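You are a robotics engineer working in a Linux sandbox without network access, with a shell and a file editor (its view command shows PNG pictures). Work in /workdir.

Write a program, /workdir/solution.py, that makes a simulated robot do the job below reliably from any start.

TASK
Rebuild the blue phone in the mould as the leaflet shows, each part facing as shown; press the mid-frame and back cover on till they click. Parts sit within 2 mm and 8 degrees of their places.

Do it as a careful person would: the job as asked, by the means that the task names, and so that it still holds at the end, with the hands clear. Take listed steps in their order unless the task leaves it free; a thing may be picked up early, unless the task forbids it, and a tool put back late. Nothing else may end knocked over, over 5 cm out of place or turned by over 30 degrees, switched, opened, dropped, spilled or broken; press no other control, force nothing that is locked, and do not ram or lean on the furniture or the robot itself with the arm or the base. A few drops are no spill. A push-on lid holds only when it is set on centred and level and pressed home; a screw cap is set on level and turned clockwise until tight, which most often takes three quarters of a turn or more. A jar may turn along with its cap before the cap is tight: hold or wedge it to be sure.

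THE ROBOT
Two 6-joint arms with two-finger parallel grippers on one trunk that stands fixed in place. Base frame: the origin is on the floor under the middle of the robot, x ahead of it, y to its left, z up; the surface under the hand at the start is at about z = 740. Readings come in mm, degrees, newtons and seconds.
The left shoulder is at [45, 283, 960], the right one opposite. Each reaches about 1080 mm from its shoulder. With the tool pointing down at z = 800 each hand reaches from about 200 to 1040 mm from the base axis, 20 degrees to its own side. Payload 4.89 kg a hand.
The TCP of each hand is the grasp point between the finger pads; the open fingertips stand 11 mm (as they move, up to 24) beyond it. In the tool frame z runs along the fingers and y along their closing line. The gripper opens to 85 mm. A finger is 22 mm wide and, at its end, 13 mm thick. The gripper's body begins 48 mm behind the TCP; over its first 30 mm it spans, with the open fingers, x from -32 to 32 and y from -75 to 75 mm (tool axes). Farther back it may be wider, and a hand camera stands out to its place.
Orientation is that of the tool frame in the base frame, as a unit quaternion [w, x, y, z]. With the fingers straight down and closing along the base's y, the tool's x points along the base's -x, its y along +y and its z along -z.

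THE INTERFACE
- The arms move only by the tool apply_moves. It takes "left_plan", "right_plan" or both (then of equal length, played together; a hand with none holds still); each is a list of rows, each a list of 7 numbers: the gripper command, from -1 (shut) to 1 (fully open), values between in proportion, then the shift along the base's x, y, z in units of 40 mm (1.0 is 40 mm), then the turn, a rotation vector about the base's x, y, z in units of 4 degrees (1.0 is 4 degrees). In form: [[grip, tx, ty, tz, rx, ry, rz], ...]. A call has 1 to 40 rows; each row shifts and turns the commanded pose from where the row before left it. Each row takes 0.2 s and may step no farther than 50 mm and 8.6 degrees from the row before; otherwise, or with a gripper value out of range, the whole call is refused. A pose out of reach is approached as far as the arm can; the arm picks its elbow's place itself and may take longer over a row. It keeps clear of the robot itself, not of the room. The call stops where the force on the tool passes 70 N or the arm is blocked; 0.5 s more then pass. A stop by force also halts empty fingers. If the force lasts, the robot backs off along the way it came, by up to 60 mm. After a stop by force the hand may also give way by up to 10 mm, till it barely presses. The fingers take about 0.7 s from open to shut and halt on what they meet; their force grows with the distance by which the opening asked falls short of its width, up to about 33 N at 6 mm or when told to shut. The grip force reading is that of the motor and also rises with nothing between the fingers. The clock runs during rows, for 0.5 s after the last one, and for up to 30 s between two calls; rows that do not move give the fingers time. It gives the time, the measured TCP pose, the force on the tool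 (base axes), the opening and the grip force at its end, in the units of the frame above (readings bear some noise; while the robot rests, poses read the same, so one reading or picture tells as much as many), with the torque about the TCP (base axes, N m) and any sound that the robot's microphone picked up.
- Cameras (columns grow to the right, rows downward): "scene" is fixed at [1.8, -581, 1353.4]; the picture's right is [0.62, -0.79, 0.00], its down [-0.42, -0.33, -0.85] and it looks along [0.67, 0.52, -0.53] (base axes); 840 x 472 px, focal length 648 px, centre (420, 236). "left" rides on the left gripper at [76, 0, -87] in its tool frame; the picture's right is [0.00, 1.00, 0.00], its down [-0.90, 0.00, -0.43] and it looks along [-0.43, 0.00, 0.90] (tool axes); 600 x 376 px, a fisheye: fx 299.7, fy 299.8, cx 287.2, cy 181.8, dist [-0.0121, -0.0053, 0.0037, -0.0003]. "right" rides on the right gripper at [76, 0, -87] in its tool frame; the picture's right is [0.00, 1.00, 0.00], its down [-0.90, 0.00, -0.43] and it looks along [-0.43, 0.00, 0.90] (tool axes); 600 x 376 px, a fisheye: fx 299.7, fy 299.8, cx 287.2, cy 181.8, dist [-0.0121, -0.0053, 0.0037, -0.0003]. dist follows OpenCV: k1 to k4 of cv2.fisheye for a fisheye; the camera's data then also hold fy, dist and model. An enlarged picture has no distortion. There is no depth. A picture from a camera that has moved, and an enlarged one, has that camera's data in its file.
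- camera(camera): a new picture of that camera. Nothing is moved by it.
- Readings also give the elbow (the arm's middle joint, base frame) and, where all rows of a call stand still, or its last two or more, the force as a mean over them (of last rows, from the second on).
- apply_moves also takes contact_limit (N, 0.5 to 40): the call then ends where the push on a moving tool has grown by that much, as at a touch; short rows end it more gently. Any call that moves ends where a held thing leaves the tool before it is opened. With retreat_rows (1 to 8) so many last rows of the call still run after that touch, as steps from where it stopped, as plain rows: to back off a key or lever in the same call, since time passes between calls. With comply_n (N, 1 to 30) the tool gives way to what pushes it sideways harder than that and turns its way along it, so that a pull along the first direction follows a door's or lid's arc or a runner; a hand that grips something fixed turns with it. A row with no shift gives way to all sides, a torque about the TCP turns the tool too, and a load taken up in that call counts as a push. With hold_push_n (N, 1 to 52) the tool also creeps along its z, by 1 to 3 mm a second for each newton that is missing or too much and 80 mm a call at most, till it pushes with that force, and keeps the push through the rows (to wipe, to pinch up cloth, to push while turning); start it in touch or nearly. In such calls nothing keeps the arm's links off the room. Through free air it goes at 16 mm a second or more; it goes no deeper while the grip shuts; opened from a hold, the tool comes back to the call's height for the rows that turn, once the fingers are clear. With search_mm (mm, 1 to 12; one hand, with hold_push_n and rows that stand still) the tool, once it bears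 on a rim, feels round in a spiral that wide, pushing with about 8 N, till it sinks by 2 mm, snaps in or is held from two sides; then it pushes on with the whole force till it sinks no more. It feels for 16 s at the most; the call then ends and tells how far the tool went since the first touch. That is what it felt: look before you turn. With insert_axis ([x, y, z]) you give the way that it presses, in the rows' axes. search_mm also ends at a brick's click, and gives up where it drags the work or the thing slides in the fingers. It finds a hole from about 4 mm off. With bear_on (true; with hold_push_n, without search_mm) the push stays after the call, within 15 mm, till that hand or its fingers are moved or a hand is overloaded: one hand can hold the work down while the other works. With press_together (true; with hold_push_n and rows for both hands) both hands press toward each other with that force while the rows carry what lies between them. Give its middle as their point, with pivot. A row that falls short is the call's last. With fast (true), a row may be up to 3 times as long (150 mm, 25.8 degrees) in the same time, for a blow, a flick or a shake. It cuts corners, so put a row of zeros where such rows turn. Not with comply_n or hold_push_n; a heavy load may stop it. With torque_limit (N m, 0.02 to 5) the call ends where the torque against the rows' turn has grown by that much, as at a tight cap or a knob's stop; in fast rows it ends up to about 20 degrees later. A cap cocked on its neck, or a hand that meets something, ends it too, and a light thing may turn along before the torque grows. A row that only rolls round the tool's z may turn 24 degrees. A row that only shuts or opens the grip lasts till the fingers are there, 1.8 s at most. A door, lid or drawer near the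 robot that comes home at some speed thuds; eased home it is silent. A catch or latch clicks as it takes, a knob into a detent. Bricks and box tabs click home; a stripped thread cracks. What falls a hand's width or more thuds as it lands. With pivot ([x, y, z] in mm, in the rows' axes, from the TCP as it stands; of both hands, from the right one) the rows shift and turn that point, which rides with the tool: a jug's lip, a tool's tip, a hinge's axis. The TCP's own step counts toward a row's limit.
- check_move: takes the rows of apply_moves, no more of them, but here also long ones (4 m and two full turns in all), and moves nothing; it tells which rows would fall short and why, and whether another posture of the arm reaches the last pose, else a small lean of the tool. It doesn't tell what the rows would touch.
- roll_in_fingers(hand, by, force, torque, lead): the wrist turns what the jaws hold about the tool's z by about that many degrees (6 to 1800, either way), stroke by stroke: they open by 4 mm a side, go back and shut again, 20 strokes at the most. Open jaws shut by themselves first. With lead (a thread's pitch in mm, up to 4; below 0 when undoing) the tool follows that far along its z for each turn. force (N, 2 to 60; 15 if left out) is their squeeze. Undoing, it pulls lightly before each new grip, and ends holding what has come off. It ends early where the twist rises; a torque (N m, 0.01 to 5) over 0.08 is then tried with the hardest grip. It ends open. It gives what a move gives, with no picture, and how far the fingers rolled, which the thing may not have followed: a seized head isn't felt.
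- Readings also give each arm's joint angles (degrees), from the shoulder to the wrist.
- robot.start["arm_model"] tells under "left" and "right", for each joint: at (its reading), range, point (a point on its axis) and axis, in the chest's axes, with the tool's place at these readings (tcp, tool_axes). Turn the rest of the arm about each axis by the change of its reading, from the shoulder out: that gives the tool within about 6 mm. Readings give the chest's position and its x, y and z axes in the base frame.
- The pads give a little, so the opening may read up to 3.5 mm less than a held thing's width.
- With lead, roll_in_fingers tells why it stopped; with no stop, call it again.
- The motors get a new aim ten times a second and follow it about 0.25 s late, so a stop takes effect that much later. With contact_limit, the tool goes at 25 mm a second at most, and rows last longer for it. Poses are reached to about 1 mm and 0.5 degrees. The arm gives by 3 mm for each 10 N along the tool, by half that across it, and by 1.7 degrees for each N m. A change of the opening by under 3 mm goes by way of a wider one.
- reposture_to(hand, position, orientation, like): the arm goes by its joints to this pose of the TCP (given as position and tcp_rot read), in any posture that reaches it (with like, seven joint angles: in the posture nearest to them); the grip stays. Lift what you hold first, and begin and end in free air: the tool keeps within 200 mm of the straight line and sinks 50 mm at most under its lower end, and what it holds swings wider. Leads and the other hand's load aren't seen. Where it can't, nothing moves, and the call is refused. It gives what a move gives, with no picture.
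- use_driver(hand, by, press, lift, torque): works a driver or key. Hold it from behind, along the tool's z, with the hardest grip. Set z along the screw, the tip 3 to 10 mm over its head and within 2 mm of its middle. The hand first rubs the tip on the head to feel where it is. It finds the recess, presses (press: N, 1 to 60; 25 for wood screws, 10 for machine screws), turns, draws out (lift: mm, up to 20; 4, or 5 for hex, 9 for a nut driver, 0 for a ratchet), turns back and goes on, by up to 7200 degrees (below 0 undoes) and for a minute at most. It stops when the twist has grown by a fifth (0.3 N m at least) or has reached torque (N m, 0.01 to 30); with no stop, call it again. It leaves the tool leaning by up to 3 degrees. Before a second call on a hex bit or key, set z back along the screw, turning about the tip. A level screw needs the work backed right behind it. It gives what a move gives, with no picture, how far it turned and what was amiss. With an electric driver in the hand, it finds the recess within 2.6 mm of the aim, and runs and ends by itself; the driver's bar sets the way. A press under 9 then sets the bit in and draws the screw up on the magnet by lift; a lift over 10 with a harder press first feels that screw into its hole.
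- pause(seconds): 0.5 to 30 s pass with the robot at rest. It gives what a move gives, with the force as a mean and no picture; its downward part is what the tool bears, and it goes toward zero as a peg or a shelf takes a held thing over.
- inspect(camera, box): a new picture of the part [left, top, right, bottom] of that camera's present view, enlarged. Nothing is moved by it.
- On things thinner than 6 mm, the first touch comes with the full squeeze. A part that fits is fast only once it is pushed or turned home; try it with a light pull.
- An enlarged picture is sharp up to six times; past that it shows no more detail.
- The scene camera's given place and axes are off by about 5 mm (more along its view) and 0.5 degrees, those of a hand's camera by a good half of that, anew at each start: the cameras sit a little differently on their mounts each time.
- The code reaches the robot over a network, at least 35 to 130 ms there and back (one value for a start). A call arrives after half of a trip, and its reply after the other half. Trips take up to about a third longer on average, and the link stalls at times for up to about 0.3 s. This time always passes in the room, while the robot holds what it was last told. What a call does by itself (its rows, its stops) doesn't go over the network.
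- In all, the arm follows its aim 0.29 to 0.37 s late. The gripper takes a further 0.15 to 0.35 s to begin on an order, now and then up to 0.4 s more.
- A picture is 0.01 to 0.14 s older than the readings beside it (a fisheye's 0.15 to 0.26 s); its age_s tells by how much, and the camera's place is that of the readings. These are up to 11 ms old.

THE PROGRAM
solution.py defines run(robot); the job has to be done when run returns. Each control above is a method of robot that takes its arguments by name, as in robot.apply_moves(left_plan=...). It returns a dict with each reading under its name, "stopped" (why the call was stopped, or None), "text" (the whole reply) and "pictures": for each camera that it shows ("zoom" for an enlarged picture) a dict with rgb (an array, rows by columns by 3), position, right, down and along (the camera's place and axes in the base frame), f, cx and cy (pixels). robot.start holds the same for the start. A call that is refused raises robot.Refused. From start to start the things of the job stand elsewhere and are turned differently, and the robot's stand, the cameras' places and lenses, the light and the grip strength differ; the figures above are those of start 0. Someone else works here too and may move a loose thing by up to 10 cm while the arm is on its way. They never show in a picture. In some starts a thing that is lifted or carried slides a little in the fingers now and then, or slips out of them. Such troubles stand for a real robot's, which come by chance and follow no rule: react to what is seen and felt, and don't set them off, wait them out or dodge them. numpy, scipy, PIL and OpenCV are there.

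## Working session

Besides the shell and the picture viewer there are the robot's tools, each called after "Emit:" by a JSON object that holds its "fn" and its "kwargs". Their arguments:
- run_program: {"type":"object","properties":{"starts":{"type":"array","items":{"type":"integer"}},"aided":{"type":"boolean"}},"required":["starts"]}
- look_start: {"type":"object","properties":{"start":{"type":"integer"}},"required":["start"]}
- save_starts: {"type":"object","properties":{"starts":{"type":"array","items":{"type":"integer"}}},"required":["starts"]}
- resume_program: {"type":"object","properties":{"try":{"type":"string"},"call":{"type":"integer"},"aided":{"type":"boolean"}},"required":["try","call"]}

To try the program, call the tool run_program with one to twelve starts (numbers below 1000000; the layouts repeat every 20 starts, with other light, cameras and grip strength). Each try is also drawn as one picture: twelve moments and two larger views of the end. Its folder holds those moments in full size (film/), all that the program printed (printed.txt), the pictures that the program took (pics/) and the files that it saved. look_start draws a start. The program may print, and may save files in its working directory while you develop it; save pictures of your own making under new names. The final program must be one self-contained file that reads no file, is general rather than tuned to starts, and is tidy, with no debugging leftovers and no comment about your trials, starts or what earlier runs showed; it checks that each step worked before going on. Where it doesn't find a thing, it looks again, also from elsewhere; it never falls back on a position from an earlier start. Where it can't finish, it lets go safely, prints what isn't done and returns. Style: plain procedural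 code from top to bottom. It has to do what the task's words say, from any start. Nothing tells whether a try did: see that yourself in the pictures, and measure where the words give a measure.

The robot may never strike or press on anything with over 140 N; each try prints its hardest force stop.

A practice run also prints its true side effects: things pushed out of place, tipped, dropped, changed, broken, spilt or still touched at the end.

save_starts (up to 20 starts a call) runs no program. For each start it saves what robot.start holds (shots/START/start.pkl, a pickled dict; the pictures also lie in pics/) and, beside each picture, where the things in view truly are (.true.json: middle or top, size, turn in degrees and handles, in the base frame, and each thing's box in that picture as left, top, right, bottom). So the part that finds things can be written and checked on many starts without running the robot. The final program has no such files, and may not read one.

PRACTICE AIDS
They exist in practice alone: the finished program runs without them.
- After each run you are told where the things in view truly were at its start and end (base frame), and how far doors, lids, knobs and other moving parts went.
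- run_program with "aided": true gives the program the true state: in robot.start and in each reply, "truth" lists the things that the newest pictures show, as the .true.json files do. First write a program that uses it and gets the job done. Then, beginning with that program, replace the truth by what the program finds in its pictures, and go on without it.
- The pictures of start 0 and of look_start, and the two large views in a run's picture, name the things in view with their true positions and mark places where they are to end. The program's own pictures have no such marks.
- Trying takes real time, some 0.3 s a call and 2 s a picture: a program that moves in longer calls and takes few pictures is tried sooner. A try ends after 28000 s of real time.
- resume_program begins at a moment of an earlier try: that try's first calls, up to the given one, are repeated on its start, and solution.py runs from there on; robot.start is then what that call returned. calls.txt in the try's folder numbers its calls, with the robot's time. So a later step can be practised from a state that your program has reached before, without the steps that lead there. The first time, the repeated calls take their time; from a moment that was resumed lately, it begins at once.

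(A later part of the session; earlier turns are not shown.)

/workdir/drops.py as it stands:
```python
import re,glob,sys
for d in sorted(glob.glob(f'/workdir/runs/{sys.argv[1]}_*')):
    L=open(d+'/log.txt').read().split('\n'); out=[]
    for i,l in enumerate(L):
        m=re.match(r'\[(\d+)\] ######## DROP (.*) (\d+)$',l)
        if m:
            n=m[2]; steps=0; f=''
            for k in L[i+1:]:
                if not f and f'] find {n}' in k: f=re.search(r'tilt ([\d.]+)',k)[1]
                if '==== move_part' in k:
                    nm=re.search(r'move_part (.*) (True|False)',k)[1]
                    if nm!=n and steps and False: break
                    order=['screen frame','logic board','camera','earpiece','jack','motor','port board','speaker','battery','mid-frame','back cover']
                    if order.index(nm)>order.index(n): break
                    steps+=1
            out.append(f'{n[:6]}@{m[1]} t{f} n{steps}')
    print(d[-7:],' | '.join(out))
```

Emit:
{"fn": "run_program", "kwargs": {"starts": [47,42,58,54,45,33,52,56], "aided": true}}

```text
start 47: the program ran to its end; ended at 2216 s after 713 calls; force stops 0; side effects: none; picture: runs/044_start47/film.png
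truly, at the start (base frame, mm): pocketed screen frame middle [381.0, 196.0, 753.0], turned -47.0 degrees; blue logic board middle [334.0, 95.0, 742.0], turned -23.0 degrees; headphone jack module middle [349.0, 15.0, 742.0], turned 37.0 degrees; silver earpiece module middle [637.0, -29.0, 742.0], turned -125.0 degrees; square rear camera middle [372.0, 93.0, 743.0], turned 45.0 degrees; black and white loudspeaker middle [637.0, -159.0, 742.0], turned -128.0 degrees; green port board middle [439.0, -73.0, 745.0], turned -134.0 degrees; round vibration motor middle [503.0, 134.0, 751.0], turned -142.0 degrees; yellow-banded battery middle [601.0, 307.0, 750.0], turned 103.0 degrees; small mid-frame middle [442.0, 341.0, 752.0], turned -56.0 degrees; blue back cover middle [609.0, 129.0, 749.0], turned 29.0 degrees; orange narrow plug middle [427.0, 518.0, 743.0], turned -90.0 degrees; leaflet middle [786.0, 100.0, 873.0], turned -90.0 degrees; orange wide plug middle [427.0, 582.0, 744.0], turned -90.0 degrees; label middle [371.0, -340.0, 815.0], turned -90.0 degrees; label feeder middle [411.0, -340.0, 777.0], turned -90.0 degrees
truly, at the end (base frame, mm): pocketed screen frame middle [490.0, 100.0, 759.0], turned -90.0 degrees; blue logic board middle [518.0, 100.0, 761.0], turned -90.0 degrees; headphone jack module middle [539.0, 120.0, 761.0], turned -90.0 degrees; silver earpiece module middle [541.0, 100.0, 761.0], turned -90.0 degrees; square rear camera middle [540.0, 81.0, 762.0], turned -90.0 degrees; black and white loudspeaker middle [442.0, 117.0, 761.0], turned -90.0 degrees; green port board middle [442.0, 97.0, 761.0], turned -90.0 degrees; round vibration motor middle [439.0, 80.0, 761.0], turned -84.0 degrees; yellow-banded battery middle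 [478.0, 100.0, 761.0], turned -90.0 degrees; small mid-frame middle [490.0, 100.0, 762.0], turned -90.0 degrees; blue back cover middle [490.0, 100.0, 763.0], turned -90.0 degrees; orange wide plug middle [427.0, 582.0, 744.0], turned -90.0 degrees; white narrow plug middle [427.0, 648.0, 743.0], turned -90.0 degrees; orange narrow plug middle [427.0, 518.0, 743.0], turned -90.0 degrees; mailer back wall middle [431.0, -655.0, 741.0], turned to -0.0 degrees (shut 90.0, open 0.0); mailer left back ear middle [429.0, -540.0, 741.0], turned to 0.0 degrees (shut 90.0, open 0.0)
truly, parts that move: mailer back wall turns from 90 (shut) to 0 (open) degrees: -0 at the start, -0 to -0 on the way, -0 at the end; mailer left back ear turns from 90 (shut) to 0 (open) degrees: 0 at the start, 0 to 0 on the way, 0 at the end; mailer left lid wing turns from 90 (shut) to 0 (open) degrees: 0 at the start, 0 to 0 on the way, 0 at the end; mailer lid turns from 90 (shut) to 0 (open) degrees: -0 at the start, -0 to -0 on the way, -0 at the end; mailer left inner wall turns from 90 (shut) to 0 (open) degrees: 0 at the start, 0 to 0 on the way, 0 at the end
The phone is rebuilt.
calls 713 views 249 cpu 1488 MB 285

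start 42: the program ran to its end; ended at 4046 s after 1373 calls; force stops 0; side effects: none; picture: runs/044_start42/film.png
truly, at the start (base frame, mm): pocketed screen frame middle [473.0, 130.0, 751.0], turned -53.0 degrees; blue logic board middle [630.0, 1.0, 751.0], turned -21.0 degrees; headphone jack module middle [674.0, 154.0, 745.0], turned 63.0 degrees; silver earpiece module middle [752.0, -70.0, 742.0], turned 159.0 degrees; square rear camera middle [741.0, -177.0, 743.0], turned -38.0 degrees; black and white loudspeaker middle [729.0, -115.0, 742.0], turned 142.0 degrees; green port board middle [734.0, 86.0, 742.0], turned -10.0 degrees; round vibration motor middle [647.0, -181.0, 745.0], turned -40.0 degrees; yellow-banded battery middle [603.0, 294.0, 745.0], turned 148.0 degrees; small mid-frame middle [464.0, 327.0, 745.0], turned -93.0 degrees; blue back cover middle [737.0, 227.0, 750.0], turned 178.0 degrees; orange narrow plug middle [527.0, 468.0, 743.0], turned -90.0 degrees; orange wide plug middle [527.0, 532.0, 744.0], turned -90.0 degrees; orange test lead middle [421.0, 500.0, 742.0]; label middle [471.0, -390.0, 815.0], turned -90.0 degrees; leaflet middle [888.0, 52.0, 873.0], turned -89.0 degrees
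truly, at the end (base frame, mm): pocketed screen frame middle [549.0, 38.0, 760.0], turned -78.0 degrees; blue logic board middle [577.0, 44.0, 762.0], turned -78.0 degrees; headphone jack module middle [593.0, 68.0, 761.0], turned -78.0 degrees; silver earpiece module middle [600.0, 49.0, 761.0], turned -78.0 degrees; square rear camera middle [602.0, 30.0, 762.0], turned -78.0 degrees; black and white loudspeaker middle [499.0, 45.0, 764.0], turned -78.0 degrees; green port board middle [504.0, 26.0, 764.0], turned -78.0 degrees; yellow-banded battery middle [537.0, 36.0, 763.0], turned -78.0 degrees; small mid-frame middle [549.0, 38.0, 764.0], turned -78.0 degrees; blue back cover middle [589.0, 360.0, 744.0], turned -89.0 degrees; mailer left outer wall middle [445.0, -582.0, 741.0], turned to -0.0 degrees (shut 90.0, open 0.0); mailer left wall top middle [445.0, -550.0, 741.0], turned to 0.0 degrees (shut 90.0, open 0.0); label middle [471.0, -390.0, 815.0], turned -90.0 degrees; white narrow plug middle [527.0, 598.0, 743.0], turned -90.0 degrees; mailer left back ear middle [529.0, -590.0, 741.0], turned to 0.0 degrees (shut 90.0, open 0.0); mailer left inner wall middle [445.0, -518.0, 741.0], turned to 0.0 degrees (shut 90.0, open 0.0)
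truly, parts that move: mailer left outer wall turns from 90 (shut) to 0 (open) degrees: -0 at the start, -0 to -0 on the way, -0 at the end; mailer left wall top turns from 90 (shut) to 0 (open) degrees: 0 at the start, 0 to 0 on the way, 0 at the end; mailer left back ear turns from 90 (shut) to 0 (open) degrees: 0 at the start, 0 to 0 on the way, 0 at the end; mailer left inner wall turns from 90 (shut) to 0 (open) degrees: 0 at the start, 0 to 0 on the way, 0 at the end
Stopped: the back cover could not be seated. Not done: back cover
calls 1373 views 506 cpu 1747 MB 338

start 58: the program ran to its end; ended at 2211 s after 763 calls; force stops 0; side effects: none; picture: runs/044_start58/film.png
truly, at the start (base frame, mm): pocketed screen frame middle [370.0, 86.0, 751.0], turned -131.0 degrees; blue logic board middle [506.0, -141.0, 745.0], turned 123.0 degrees; headphone jack module middle [498.0, -295.0, 742.0], turned -144.0 degrees; silver earpiece module middle [474.0, 110.0, 745.0], turned 158.0 degrees; square rear camera middle [642.0, 39.0, 743.0], turned 11.0 degrees; black and white loudspeaker middle [370.0, -104.0, 742.0], turned -37.0 degrees; green port board middle [617.0, -110.0, 742.0], turned -158.0 degrees; round vibration motor middle [404.0, -134.0, 745.0], turned 53.0 degrees; yellow-banded battery middle [551.0, 315.0, 742.0], turned 63.0 degrees; small mid-frame middle [394.0, 305.0, 743.0], turned -95.0 degrees; blue back cover middle [582.0, 171.0, 752.0], turned 146.0 degrees; leaflet middle [786.0, -48.0, 873.0], turned -86.0 degrees; wiring chart middle [774.0, 640.0, 873.0], turned -90.0 degrees; orange narrow plug middle [427.0, 418.0, 743.0], turned -90.0 degrees; label feeder middle [411.0, -440.0, 777.0],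 turned -90.0 degrees; label middle [371.0, -440.0, 815.0], turned -90.0 degrees
truly, at the end (base frame, mm): pocketed screen frame middle [490.0, 0.0, 759.0], turned -90.0 degrees; blue logic board middle [518.0, 0.0, 761.0], turned -90.0 degrees; silver earpiece module middle [542.0, 0.0, 761.0], turned 90.0 degrees; square rear camera middle [540.0, -19.0, 762.0], turned -90.0 degrees; black and white loudspeaker middle [442.0, 17.0, 761.0], turned -90.0 degrees; green port board middle [442.0, -2.0, 761.0], turned -90.0 degrees; round vibration motor middle [440.0, -20.0, 761.0], turned 49.0 degrees; yellow-banded battery middle [478.0, 0.0, 761.0], turned -90.0 degrees; small mid-frame middle [490.0, 0.0, 762.0], turned -90.0 degrees; blue back cover middle [490.0, 0.0, 763.0], turned -91.0 degrees; label middle [371.0, -441.0, 815.0], turned -91.0 degrees; mailer left back ear middle [429.0, -640.0, 741.0], turned to 0.0 degrees (shut 90.0, open 0.0); white narrow plug middle [427.0, 548.0, 743.0], turned -90.0 degrees; label feeder middle [412.0, -442.0, 777.0], turned -91.0 degrees; mailer left lid wing middle [515.0, -652.0, 741.0], turned to 0.0 degrees (shut 90.0, open 0.0); mailer left wall top middle [345.0, -600.0, 741.0], turned to 0.0 degrees (shut 90.0, open 0.0)
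truly, parts that move: mailer left back ear turns from 90 (shut) to 0 (open) degrees: 0 at the start, 0 to 0 on the way, 0 at the end; mailer left lid wing turns from 90 (shut) to 0 (open) degrees: 0 at the start, 0 to 0 on the way, 0 at the end; mailer left wall top turns from 90 (shut) to 0 (open) degrees: 0 at the start, 0 to 0 on the way, 0 at the end; mailer left inner wall turns from 90 (shut) to 0 (open) degrees: 0 at the start, 0 to 0 on the way, 0 at the end
The phone is rebuilt.
calls 763 views 272 cpu 1292 MB 286

start 54: the program ran to its end; ended at 2221 s after 799 calls; force stops 0; side effects: none; picture: runs/044_start54/film.png
truly, at the start (base frame, mm): pocketed screen frame middle [374.0, 16.0, 749.0], turned -46.0 degrees; blue logic board middle [423.0, -333.0, 742.0], turned 25.0 degrees; headphone jack module middle [598.0, -288.0, 745.0], turned -39.0 degrees; silver earpiece module middle [558.0, -106.0, 742.0], turned 173.0 degrees; square rear camera middle [472.0, -202.0, 746.0], turned -8.0 degrees; black and white loudspeaker middle [626.0, -57.0, 742.0], turned 179.0 degrees; green port board middle [358.0, -61.0, 742.0], turned -99.0 degrees; yellow-banded battery middle [510.0, -129.0, 748.0], turned -54.0 degrees; small mid-frame middle [418.0, 246.0, 745.0], turned -69.0 degrees; blue back cover middle [571.0, 99.0, 751.0], turned -80.0 degrees; leaflet middle [776.0, 0.0, 873.0], turned -91.0 degrees; label middle [371.0, -490.0, 815.0], turned -90.0 degrees; label feeder middle [411.0, -490.0, 777.0], turned -90.0 degrees; mailer left lid wing middle [515.0, -702.0, 741.0], turned to 0.0 degrees (shut 90.0, open 0.0); mailer left back ear middle [429.0, -690.0, 741.0], turned to 0.0 degrees (shut 90.0, open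 0.0); mailer left inner wall middle [345.0, -618.0, 741.0], turned to 0.0 degrees (shut 90.0, open 0.0)
truly, at the end (base frame, mm): pocketed screen frame middle [490.0, -50.0, 759.0], turned -90.0 degrees; blue logic board middle [517.0, -50.0, 761.0], turned -90.0 degrees; headphone jack module middle [539.0, -30.0, 761.0], turned -90.0 degrees; silver earpiece module middle [542.0, -50.0, 761.0], turned -90.0 degrees; square rear camera middle [540.0, -69.0, 762.0], turned -90.0 degrees; black and white loudspeaker middle [443.0, -33.0, 761.0], turned -90.0 degrees; green port board middle [442.0, -52.0, 761.0], turned -90.0 degrees; yellow-banded battery middle [477.0, -50.0, 761.0], turned -90.0 degrees; small mid-frame middle [490.0, -50.0, 762.0], turned -90.0 degrees; blue back cover middle [490.0, -50.0, 763.0], turned -90.0 degrees; label middle [371.0, -490.0, 815.0], turned -90.0 degrees; label feeder middle [411.0, -490.0, 777.0], turned -90.0 degrees; mailer left back ear middle [429.0, -690.0, 741.0], turned to 0.0 degrees (shut 90.0, open 0.0); white narrow plug middle [427.0, 498.0, 743.0], turned -90.0 degrees; mailer left inner wall middle [345.0, -618.0, 741.0], turned to 0.0 degrees (shut 90.0, open 0.0); mailer left wall top middle [345.0, -650.0, 741.0], turned to 0.0 degrees (shut 90.0, open 0.0)
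truly, parts that move: mailer left lid wing turns from 90 (shut) to 0 (open) degrees: 0 at the start, 0 to 0 on the way, 0 at the end; mailer left back ear turns from 90 (shut) to 0 (open) degrees: 0 at the start, 0 to 0 on the way, 0 at the end; mailer left inner wall turns from 90 (shut) to 0 (open) degrees: 0 at the start, 0 to 0 on the way, 0 at the end; mailer left wall top turns from 90 (shut) to 0 (open) degrees: 0 at the start, 0 to 0 on the way, 0 at the end
The phone is rebuilt.
calls 799 views 281 cpu 1088 MB 289

start 45: the program ran to its end; ended at 2358 s after 751 calls; force stops 0; side effects: none; picture: runs/044_start45/film.png
truly, at the start (base frame, mm): pocketed screen frame middle [443.0, 103.0, 749.0], turned -57.0 degrees; blue logic board middle [398.0, 3.0, 742.0], turned -8.0 degrees; headphone jack module middle [567.0, 19.0, 751.0], turned 122.0 degrees; silver earpiece module middle [689.0, -60.0, 742.0], turned -57.0 degrees; square rear camera middle [540.0, -87.0, 746.0], turned -86.0 degrees; black and white loudspeaker middle [505.0, -92.0, 745.0], turned -147.0 degrees; green port board middle [627.0, -61.0, 745.0], turned 110.0 degrees; round vibration motor middle [655.0, 7.0, 742.0], turned 76.0 degrees; yellow-banded battery middle [676.0, 326.0, 744.0], turned 75.0 degrees; small mid-frame middle [422.0, 239.0, 750.0], turned -99.0 degrees; blue back cover middle [614.0, 147.0, 752.0], turned -158.0 degrees; label feeder middle [461.0, -390.0, 777.0], turned -90.0 degrees; label middle [421.0, -390.0, 815.0], turned -90.0 degrees; leaflet middle [830.0, 38.0, 873.0], turned -93.0 degrees; orange narrow plug middle [477.0, 468.0, 743.0], turned -90.0 degrees; orange wide plug middle [477.0, 532.0, 744.0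], turned -90.0 degrees
truly, at the end (base frame, mm): pocketed screen frame middle [540.0, 50.0, 759.0], turned -90.0 degrees; blue logic board middle [568.0, 51.0, 761.0], turned -90.0 degrees; headphone jack module middle [589.0, 71.0, 761.0], turned -90.0 degrees; silver earpiece module middle [592.0, 50.0, 761.0], turned -90.0 degrees; square rear camera middle [590.0, 32.0, 762.0], turned -90.0 degrees; black and white loudspeaker middle [492.0, 67.0, 761.0], turned -90.0 degrees; green port board middle [493.0, 48.0, 761.0], turned -90.0 degrees; yellow-banded battery middle [528.0, 50.0, 761.0], turned -89.0 degrees; small mid-frame middle [540.0, 50.0, 762.0], turned -90.0 degrees; blue back cover middle [540.0, 50.0, 763.0], turned -90.0 degrees; white narrow plug middle [477.0, 598.0, 743.0], turned -90.0 degrees; mailer left back ear middle [479.0, -590.0, 741.0], turned to 0.0 degrees (shut 90.0, open 0.0); mailer left outer wall middle [395.0, -582.0, 741.0], turned to -0.0 degrees (shut 90.0, open 0.0); orange wide plug middle [477.0, 532.0, 744.0], turned -90.0 degrees; label middle [421.0, -390.0, 815.0], turned -90.0 degrees; mailer left wall top middle [395.0, -550.0, 741.0], turned to 0.0 degrees (shut 90.0, open 0.0)
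truly, parts that move: mailer left back ear turns from 90 (shut) to 0 (open) degrees: 0 at the start, 0 to 0 on the way, 0 at the end; mailer left outer wall turns from 90 (shut) to 0 (open) degrees: -0 at the start, -0 to -0 on the way, -0 at the end; mailer left wall top turns from 90 (shut) to 0 (open) degrees: 0 at the start, 0 to 0 on the way, 0 at the end; mailer left inner wall turns from 90 (shut) to 0 (open) degrees: 0 at the start, 0 to 0 on the way, 0 at the end
The phone is rebuilt.
calls 751 views 256 cpu 1411 MB 291

start 33: the program ran to its end; ended at 4225 s after 1425 calls; force stops 0; side effects: none; picture: runs/044_start33/film.png
truly, at the start (base frame, mm): pocketed screen frame middle [369.0, -158.0, 745.0], turned -6.0 degrees; blue logic board middle [391.0, 56.0, 751.0], turned -129.0 degrees; headphone jack module middle [440.0, -241.0, 745.0], turned 5.0 degrees; silver earpiece module middle [444.0, 17.0, 742.0], turned 48.0 degrees; square rear camera middle [466.0, -82.0, 752.0], turned -133.0 degrees; black and white loudspeaker middle [532.0, -259.0, 745.0], turned -94.0 degrees; green port board middle [358.0, -339.0, 742.0], turned -99.0 degrees; round vibration motor middle [568.0, -315.0, 745.0], turned 0.0 degrees; yellow-banded battery middle [345.0, 167.0, 748.0], turned -132.0 degrees; small mid-frame middle [454.0, 236.0, 749.0], turned -174.0 degrees; blue back cover middle [578.0, 188.0, 750.0], turned -94.0 degrees; leaflet middle [775.0, -59.0, 873.0], turned -88.0 degrees; orange narrow plug middle [427.0, 368.0, 743.0], turned -90.0 degrees; label feeder middle [411.0, -490.0, 777.0], turned -90.0 degrees; label middle [371.0, -490.0, 815.0], turned -90.0 degrees; orange wide plug middle [427.0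, 432.0, 744.0], turned -90.0 degrees
truly, at the end (base frame, mm): pocketed screen frame middle [514.0, -61.0, 760.0], turned -95.0 degrees; blue logic board middle [541.0, -63.0, 763.0], turned -95.0 degrees; headphone jack module middle [565.0, -45.0, 763.0], turned -95.0 degrees; silver earpiece module middle [565.0, -65.0, 763.0], turned 85.0 degrees; square rear camera middle [562.0, -84.0, 764.0], turned -95.0 degrees; black and white loudspeaker middle [468.0, -39.0, 761.0], turned -95.0 degrees; green port board middle [466.0, -59.0, 762.0], turned -96.0 degrees; round vibration motor middle [461.0, -76.0, 762.0], turned 40.0 degrees; yellow-banded battery middle [501.0, -59.0, 762.0], turned -95.0 degrees; small mid-frame middle [514.0, -61.0, 764.0], turned -95.0 degrees; blue back cover middle [420.0, 112.0, 747.0], turned -180.0 degrees; label middle [371.0, -490.0, 815.0], turned -90.0 degrees; label feeder middle [411.0, -490.0, 777.0], turned -90.0 degrees; mailer left back ear middle [429.0, -690.0, 741.0], turned to 0.0 degrees (shut 90.0, open 0.0); white narrow plug middle [427.0, 498.0, 743.0], turned -90.0 degrees; mailer left inner wall middle [345.0, -618.0, 741.0], turned to 0.0 degrees (shut 90.0, open 0.0)
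truly, parts that move: mailer left back ear turns from 90 (shut) to 0 (open) degrees: 0 at the start, 0 to 0 on the way, 0 at the end; mailer left inner wall turns from 90 (shut) to 0 (open) degrees: 0 at the start, 0 to 0 on the way, 0 at the end; mailer left wall top turns from 90 (shut) to 0 (open) degrees: 0 at the start, 0 to 0 on the way, 0 at the end
Stopped: the back cover could not be seated. Not done: back cover
calls 1425 views 512 cpu 2963 MB 352

start 52: the program ran to its end; ended at 2149 s after 737 calls; force stops 0; side effects: none; picture: runs/044_start52/film.png
truly, at the start (base frame, mm): pocketed screen frame middle [391.0, 35.0, 749.0], turned 173.0 degrees; blue logic board middle [368.0, -172.0, 744.0], turned 146.0 degrees; headphone jack module middle [509.0, -291.0, 742.0], turned -126.0 degrees; silver earpiece module middle [513.0, -44.0, 751.0], turned 167.0 degrees; square rear camera middle [350.0, -114.0, 743.0], turned -20.0 degrees; black and white loudspeaker middle [487.0, -96.0, 745.0], turned -20.0 degrees; green port board middle [490.0, 34.0, 751.0], turned -2.0 degrees; round vibration motor middle [427.0, -286.0, 742.0], turned 113.0 degrees; yellow-banded battery middle [641.0, -9.0, 742.0], turned 54.0 degrees; small mid-frame middle [555.0, 132.0, 754.0], turned 113.0 degrees; blue back cover middle [623.0, 284.0, 746.0], turned 12.0 degrees; label feeder middle [411.0, -440.0, 777.0], turned -90.0 degrees; label middle [371.0, -440.0, 815.0], turned -90.0 degrees; orange narrow plug middle [427.0, 418.0, 743.0], turned -90.0 degrees; orange wide plug middle [427.0, 482.0, 744.0], turned -90.0 degrees; leaflet middle [792.0, -21.0, 873.0], turned -89.0 degrees
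truly, at the end (base frame, mm): pocketed screen frame middle [490.0, 0.0, 759.0], turned -90.0 degrees; blue logic board middle [518.0, 0.0, 761.0], turned -90.0 degrees; headphone jack module middle [539.0, 20.0, 761.0], turned -90.0 degrees; silver earpiece module middle [541.0, 1.0, 761.0], turned -90.0 degrees; square rear camera middle [540.0, -18.0, 762.0], turned -90.0 degrees; black and white loudspeaker middle [442.0, 17.0, 761.0], turned -90.0 degrees; green port board middle [443.0, -2.0, 761.0], turned -90.0 degrees; round vibration motor middle [440.0, -19.0, 761.0], turned 146.0 degrees; yellow-banded battery middle [477.0, 0.0, 761.0], turned -89.0 degrees; small mid-frame middle [490.0, 0.0, 762.0], turned -90.0 degrees; blue back cover middle [490.0, 0.0, 763.0], turned -90.0 degrees; label middle [371.0, -440.0, 815.0], turned -90.0 degrees; white narrow plug middle [427.0, 548.0, 743.0], turned -90.0 degrees; mailer left back ear middle [429.0, -640.0, 741.0], turned to 0.0 degrees (shut 90.0, open 0.0); label feeder middle [411.0, -440.0, 777.0], turned -90.0 degrees; mailer left lid wing middle [516.0, -652.0, 741.0], turned to 0.0 degrees (shut 90.0, open 0.0)
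truly, parts that move: mailer left back ear turns from 90 (shut) to 0 (open) degrees: 0 at the start, 0 to 0 on the way, 0 at the end; mailer left lid wing turns from 90 (shut) to 0 (open) degrees: 0 at the start, 0 to 0 on the way, 0 at the end; mailer left wall top turns from 90 (shut) to 0 (open) degrees: 0 at the start, 0 to 0 on the way, 0 at the end; mailer left inner wall turns from 90 (shut) to 0 (open) degrees: 0 at the start, 0 to 0 on the way, 0 at the end
The phone is rebuilt.
calls 737 views 258 cpu 1041 MB 280

start 56: the program ran to its end; ended at 3832 s after 1182 calls; force stops 0; side effects: none; picture: runs/044_start56/film.png
truly, at the start (base frame, mm): pocketed screen frame middle [381.0, 26.0, 750.0], turned -34.0 degrees; blue logic board middle [581.0, -94.0, 748.0], turned -114.0 degrees; headphone jack module middle [529.0, -212.0, 745.0], turned 105.0 degrees; silver earpiece module middle [637.0, -165.0, 742.0], turned 0.0 degrees; square rear camera middle [562.0, -339.0, 743.0], turned 178.0 degrees; black and white loudspeaker middle [486.0, -4.0, 751.0], turned -141.0 degrees; green port board middle [629.0, 0.0, 742.0], turned 30.0 degrees; round vibration motor middle [637.0, -118.0, 742.0], turned 109.0 degrees; yellow-banded battery middle [567.0, 132.0, 750.0], turned 140.0 degrees; small mid-frame middle [450.0, 237.0, 745.0], turned 65.0 degrees; blue back cover middle [415.0, -159.0, 750.0], turned 29.0 degrees; label feeder middle [411.0, -490.0, 777.0], turned -90.0 degrees; label middle [371.0, -490.0, 815.0], turned -90.0 degrees; leaflet middle [768.0, -103.0, 873.0], turned -87.0 degrees; mailer left lid wing middle [516.0, -702.0, 741.0], turned to 0.0 degrees (shut 90.0, open 0.0); mailer left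 back ear middle [429.0, -690.0, 741.0], turned to 0.0 degrees (shut 90.0, open 0.0)
truly, at the end (base frame, mm): pocketed screen frame middle [490.0, -50.0, 759.0], turned -90.0 degrees; blue logic board middle [518.0, -50.0, 761.0], turned -90.0 degrees; headphone jack module middle [540.0, -30.0, 761.0], turned -90.0 degrees; silver earpiece module middle [542.0, -50.0, 761.0], turned 90.0 degrees; square rear camera middle [540.0, -68.0, 762.0], turned -90.0 degrees; black and white loudspeaker middle [442.0, -33.0, 761.0], turned 90.0 degrees; green port board middle [443.0, -53.0, 761.0], turned -90.0 degrees; yellow-banded battery middle [477.0, -50.0, 761.0], turned -90.0 degrees; small mid-frame middle [490.0, -50.0, 762.0], turned -90.0 degrees; blue back cover middle [490.0, -50.0, 763.0], turned -90.0 degrees; label middle [371.0, -490.0, 815.0], turned -90.0 degrees; label feeder middle [411.0, -490.0, 777.0], turned -90.0 degrees; mailer left back ear middle [429.0, -690.0, 741.0], turned to 0.0 degrees (shut 90.0, open 0.0); mailer left inner wall middle [345.0, -618.0, 741.0], turned to 0.0 degrees (shut 90.0, open 0.0); white narrow plug middle [427.0, 498.0, 743.0], turned -90.0 degrees; mailer left wall top middle [345.0, -650.0, 741.0], turned to 0.0 degrees (shut 90.0, open 0.0)
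truly, parts that move: mailer left lid wing turns from 90 (shut) to 0 (open) degrees: 0 at the start, 0 to 0 on the way, 0 at the end; mailer left back ear turns from 90 (shut) to 0 (open) degrees: 0 at the start, 0 to 0 on the way, 0 at the end; mailer left inner wall turns from 90 (shut) to 0 (open) degrees: 0 at the start, 0 to 0 on the way, 0 at the end; mailer left wall top turns from 90 (shut) to 0 (open) degrees: 0 at the start, 0 to 0 on the way, 0 at the end
The phone is rebuilt.
calls 1182 views 452 cpu 2249 MB 327
```

```bash
cd /workdir; python drops.py 044; for s in 42 33; do grep -n "DROP back" runs/044_start$s/log.txt; done
```

```text
start33 screen@180 t1.8 n1 | mid-fr@441 t24.3 n20 | mid-fr@619 t24.4 n8 | back c@773 t25.6 n28 | back c@826 t154.5 n24
start42 screen@134 t23.4 n4 | mid-fr@424 t24.7 n15 | mid-fr@798 t21.4 n2 | back c@868 t20.8 n21 | back c@911 t24.9 n19
start45 screen@200 t17.7 n2 | mid-fr@428 t25.1 n14 | mid-fr@511 t19.7 n9 | back c@663 t21.7 n4 | back c@700 t21.6 n2
start47 screen@151 t22.6 n6 | mid-fr@441 t25.1 n10 | mid-fr@536 t7.5 n3 | back c@619 t13.9 n4 | back c@662 t14.5 n2
start52 screen@168 t8.9 n3 | mid-fr@430 t15.0 n12 | mid-fr@477 t19.3 n10 | back c@645 t10.9 n4 | back c@688 t22.3 n2
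start54 screen@132 t2.1 n1 | mid-fr@478 t24.0 n7 | mid-fr@572 t6.5 n1 | back c@655 t20.8 n6 | back c@698 t13.6 n4
start56 screen@167 t1.9 n1 | mid-fr@400 t3.2 n11 | mid-fr@460 t24.9 n10 | back c@645 t22.1 n13 | back c@699 t10.9 n10
start58 screen@144 t21.8 n6 | mid-fr@496 t24.8 n7 | mid-fr@562 t10.4 n3 | back c@669 t9.8 n4 | back c@712 t25.1 n2
897:[868] ######## DROP back cover 73
936:[911] ######## DROP back cover 38
897:[773] ######## DROP back cover 55
958:[826] ######## DROP back cover 47
```

```bash
cd /workdir; python brief.py 044_start42 868 1060; echo; python brief.py 044_start33 773 1130 | cut -c1-260; echo; sed -n '/^\[911\]/,/^\[99[0-9]\]/p' runs/044_start42/log.txt | grep -E "stop|HEARD|hover|watch|bring" | cut -c1-200 | head -24
```

```text
 bring_to_seat
882 623, 98, 758], -113, 21 | G pi0 ro0 sl-9.2 bi4.4 co14.3 le21 | D c28.5 (16,-9) appT pick T 56.2 59.7 11.2 lay_down
899 609, 360, 744], -90, 0 | G pi0 ro0 sl0 bi4.9 co3.9 le0 appT pick T 56.2 59.6 11.3 bring_to_seat
919 590, 99, 756], -89, 25 | G pi0 ro-8 sl0 bi1.8 co26.2 le17 | D c58.4 (-10,5) | P None appT pick F 50.2 49.4 0.0
936 590, 101, 756], -89, 25 | G pi0 ro-8 sl0 bi1.3 co30 le17 | D c57.4 (-18,-0) | G pi0 ro-20 sl43 bi3.5 co19.6 le5 | G pi0 ro-20 sl49.2 bi3.2 co22.1 le5 | P c27.1 (-54,-0) PUSH
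947 538, 82, 758], -71, 26 | G pi0 ro0 sl0 bi3.9 co14 le25 | D None appT pick T 56.2 59.7 11.5 lay_down
964 551, 361, 744], -89, 0 | G pi0 ro0 sl0 bi4.9 co3.9 le0 appT pick T 56.2 59.5 11.8 bring_to_seat misplaced ['back cover'] misplaced ['back cover'] | G pi0 ro0 sl0 bi4.9 co12.5 le5 | D c19.2 (9,16) appT pick T 56.2 59.6 11.8 lay_down
1006 588, 361, 744], -90, 0 | G pi0 ro0 sl0 bi4.9 co3.9 le0 appT pick T 56.2 59.8 11.2 bring_to_seat misplaced ['back cover'] misplaced ['back cover'] | G pi0 ro0 sl0 bi4.9 co12.4 le4 | D None appT pick T 56.2 59.9 11.3 lay_down

 bring_to_seat
781 505, -3, 757], -95, 26 | G pi0 ro-16 sl-64.5 bi2.8 co33.6 le10 | D c57.6 (18,-0) | G pi0 ro-8 sl49.2 bi1.4 co34.5 le18 | G pi0 ro-24 sl-52.2 bi4 co20.9 le2 | G pi0 ro-20 sl-52.2 bi3.2 co22.4 le6 | P c28.0 (39,-3) PUSH
789 505, -3, 757], -95, 26 | G pi0 ro-20 sl-64.5 bi2.7 co34.8 le6 | G pi0 ro-8 sl49.2 bi0.9 co38.2 le18 | G pi0 ro-24 sl-49.2 bi3.5 co20.6 le2 | G pi0 ro-20 sl-52.2 bi3.2 co22.4 le6 | P c32.7 (40,-3) PUSH
797 505, -3, 757], -95, 26 | G pi0 ro-20 sl-64.5 bi2.7 co34.8 le6 | G pi0 ro-8 sl58.4 bi1.4 co36.3 le18 | G pi0 ro-24 sl-52.2 bi3.5 co20.9 le2 | G pi0 ro-20 sl-55.3 bi2.7 co26.5 le6 | P c37.3 (37,-3) appT pick T 55.1 58.2 7.6 lay_down
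814 499, 259, 744], -90, 0 | G pi0 ro0 sl0 bi4.9 co4 le0 appT pick T 56.2 59.4 10.8 bring_to_seat
834 489, -3, 756], -89, 25 | G None | D None | P None
838 489, -3, 756], -89, 25 | G pi0 ro-4 sl0 bi3.4 co14.3 le19 appT pick F 56.6 55.0 0.1
853 489, -1, 756], -89, 25 | G pi0 ro-8 sl0 bi1.3 co30.1 le17 | P None appT pick F 50.2 58.7 2.8 lay_down
905 489, 1, 756], -90, 25 | G pi0 ro-8 sl0 bi1.8 co26.4 le17 | G pi0 ro-20 sl24.6 bi3.5 co17.9 le5 | G pi0 ro-16 sl49.2 bi3.3 co21 le9 | G pi0 ro-20 sl-27.7 bi3.5 co18.1 le5 | G pi0 ro-20 sl-49.2 bi3.7 co20.3 le5 | P c25.5 (54,-0) PUSH
916 543, -14, 758], -103, 28 | G pi0 ro-12 sl-24.6 bi3.7 co17.5 le17 | D c59.0 (18,-0) appF pick None 64.4 65.1 0.2
926 543, -15, 757], -103, 28 | G pi0 ro-8 sl-6.1 bi4.3 co15.4 le19 | D c42.3 (18,-0) appT pick T 56.6 60.1 9.7 lay_down
944 526, 262, 744], -90, 0 | G pi0 ro0 sl0 bi4.9 co4 le0 appT pick T 56.2 59.5 11.8 bring_to_seat misplaced ['back cover'] misplaced ['back cover']
993 493, -52, 768], -88, 8 | G pi0 ro0 sl0 bi4.9 co12.8 le8 | D None appT pick T 56.2 59.6 13.5 lay_down
1011 490, -359, 744], -90, 0 | G pi0 ro0 sl-18.4 bi4.9 co5.8 le0 appT pick T 56.2 59.8 10.2 bring_to_seat misplaced ['back cover'] misplaced ['back cover']
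1052 492, -50, 768], -89, 9 | G pi0 ro0 sl0 bi4.9 co12.8 le9 | D None appT pick T 56.2 59.6 12.6 lay_down
1069 491, -358, 744], -89, 0 | G pi0 ro0 sl-18.4 bi4.9 co5.8 le0 appT pick T 56.2 59.6 11.1 bring_to_seat misplaced ['back cover'] misplaced ['back cover'] | G pi0 ro0 sl0 bi4.9 co12.6 le6 | D None appT pick T 56.2 59.6 13.4 lay_down
1125 489, -358, 744], -90, 0 | G pi0 ro0 sl-18.4 bi4.9 co5.8 le0 appT

[912]     watch v 336 back cover s0.10 c-0.46 [ 0.38 -1.66  0.9   2.28 -1.52 -0.7 ] 
[912]     bring_to_seat v 336 mould s0.90 c0.62 [ 0.17 -0.25 -0.63  0.06  0.02 -0.14] 
[913] bring_to_seat back cover False False False height 47.1
[922]     hover v 339 back cover s0.83 c0.68 [-0.71 -1.37 -1.61 -0.06 -0.74 -0.14] ([590.0, 99.0, 756.0], -89.0, 25)
[924]    stop touch g stopped in row 12 (left hand): the force on the tool changed by as much as was asked; the commanded pose now l [-0.7, -0.4, 0.8]
[928]     watch v 340 back cover s0.81 c0.49 [-3.42 -0.18 -3.69 -0.12 -0.62  0.07] 
[929]    stop pick g stopped in row 3 (left hand): the held thing left the tool; the commanded pose is now the measured one [-0.1, -0.6, 0.0]
[930]     watch v 341 back cover s0.57 c0.33 [-2.34  0.24 -4.74 -0.79  1.27  1.57] 
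[939]     hover v 344 back cover s0.65 c0.74 [ 1.71 -0.58 -0.44 -0.16  0.44  0.37] ([590.0, 101.0, 756.0], -89.0, 25)
[950]     hover v 347 back cover s0.88 c0.64 [ 0.43 -0.18 -0.69 -0.06 -0.16  0.16] ([538.0, 82.0, 758.0], -71.0, 26)
[952]    stop touch g stopped in row 13 (left hand): the force on the tool changed by as much as was asked; the commanded pose now l [-0.3, -0.1, 0.3]
[954]     watch v 348 back cover s0.83 c0.45 [ 0.35 -0.43 -0.31 -0.1  -0.41 -0.13] 
[956]     watch v 349 back cover s0.83 c0.45 [ 0.05 -0.01 -0.08  0.03 -0.17 -0.03] 
[958]    stop touch g stopped in row 11 (left hand): the force on the tool changed by as much as was asked; the commanded pose now l [0.0, -0.2, -0.2]
[967]     hover v 352 back cover s0.90 c0.49 [-0.64  0.03 -0.96  0.34 -0.12 -0.11] ([551.0, 361.0, 744.0], -89.0, 0)
[971]     watch v 353 back cover s0.86 c0.34 [ 0.24  0.94  0.13  0.25 -0.1  -0.1 ] 
[973]     watch v 354 back cover s0.87 c0.35 [ 0.01  0.02 -0.   -0.02  0.03 -0.01] 
[975]     watch v 355 back cover s0.82 c0.34 [ 0.04 -0.    0.17 -0.22  0.04  0.06] 
[975]     bring_to_seat v 355 mould s0.49 c0.23 [-0.57 -1.7  -1.44  0.08 -0.01 -0.06] 
[975]       dev bring_to_seat back cover side 2.20 h 8.14..8.74 [ 0.59  2.02  8.44 -0.27  0.02  0.08]
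[976]    stop bring_to_seat g stopped in row 4 (left hand): the force on the tool changed by as much as was asked; the commanded pose now li [0.2, -0.6, 0.7]
[977]     watch v 356 back cover s0.85 c0.41 [ 0.03 -0.22  0.07 -2.15 -0.22 -0.05] 
[977]     bring_to_seat v 356 mould s0.57 c0.25 [-0.76  0.42 -0.6   0.02 -0.01  0.01] 
[977]       dev bring_to_seat back cover side 1.57 h 0.38..5.53 [ 1.37 -0.13  2.96 -2.25 -0.45 -0.16]
```

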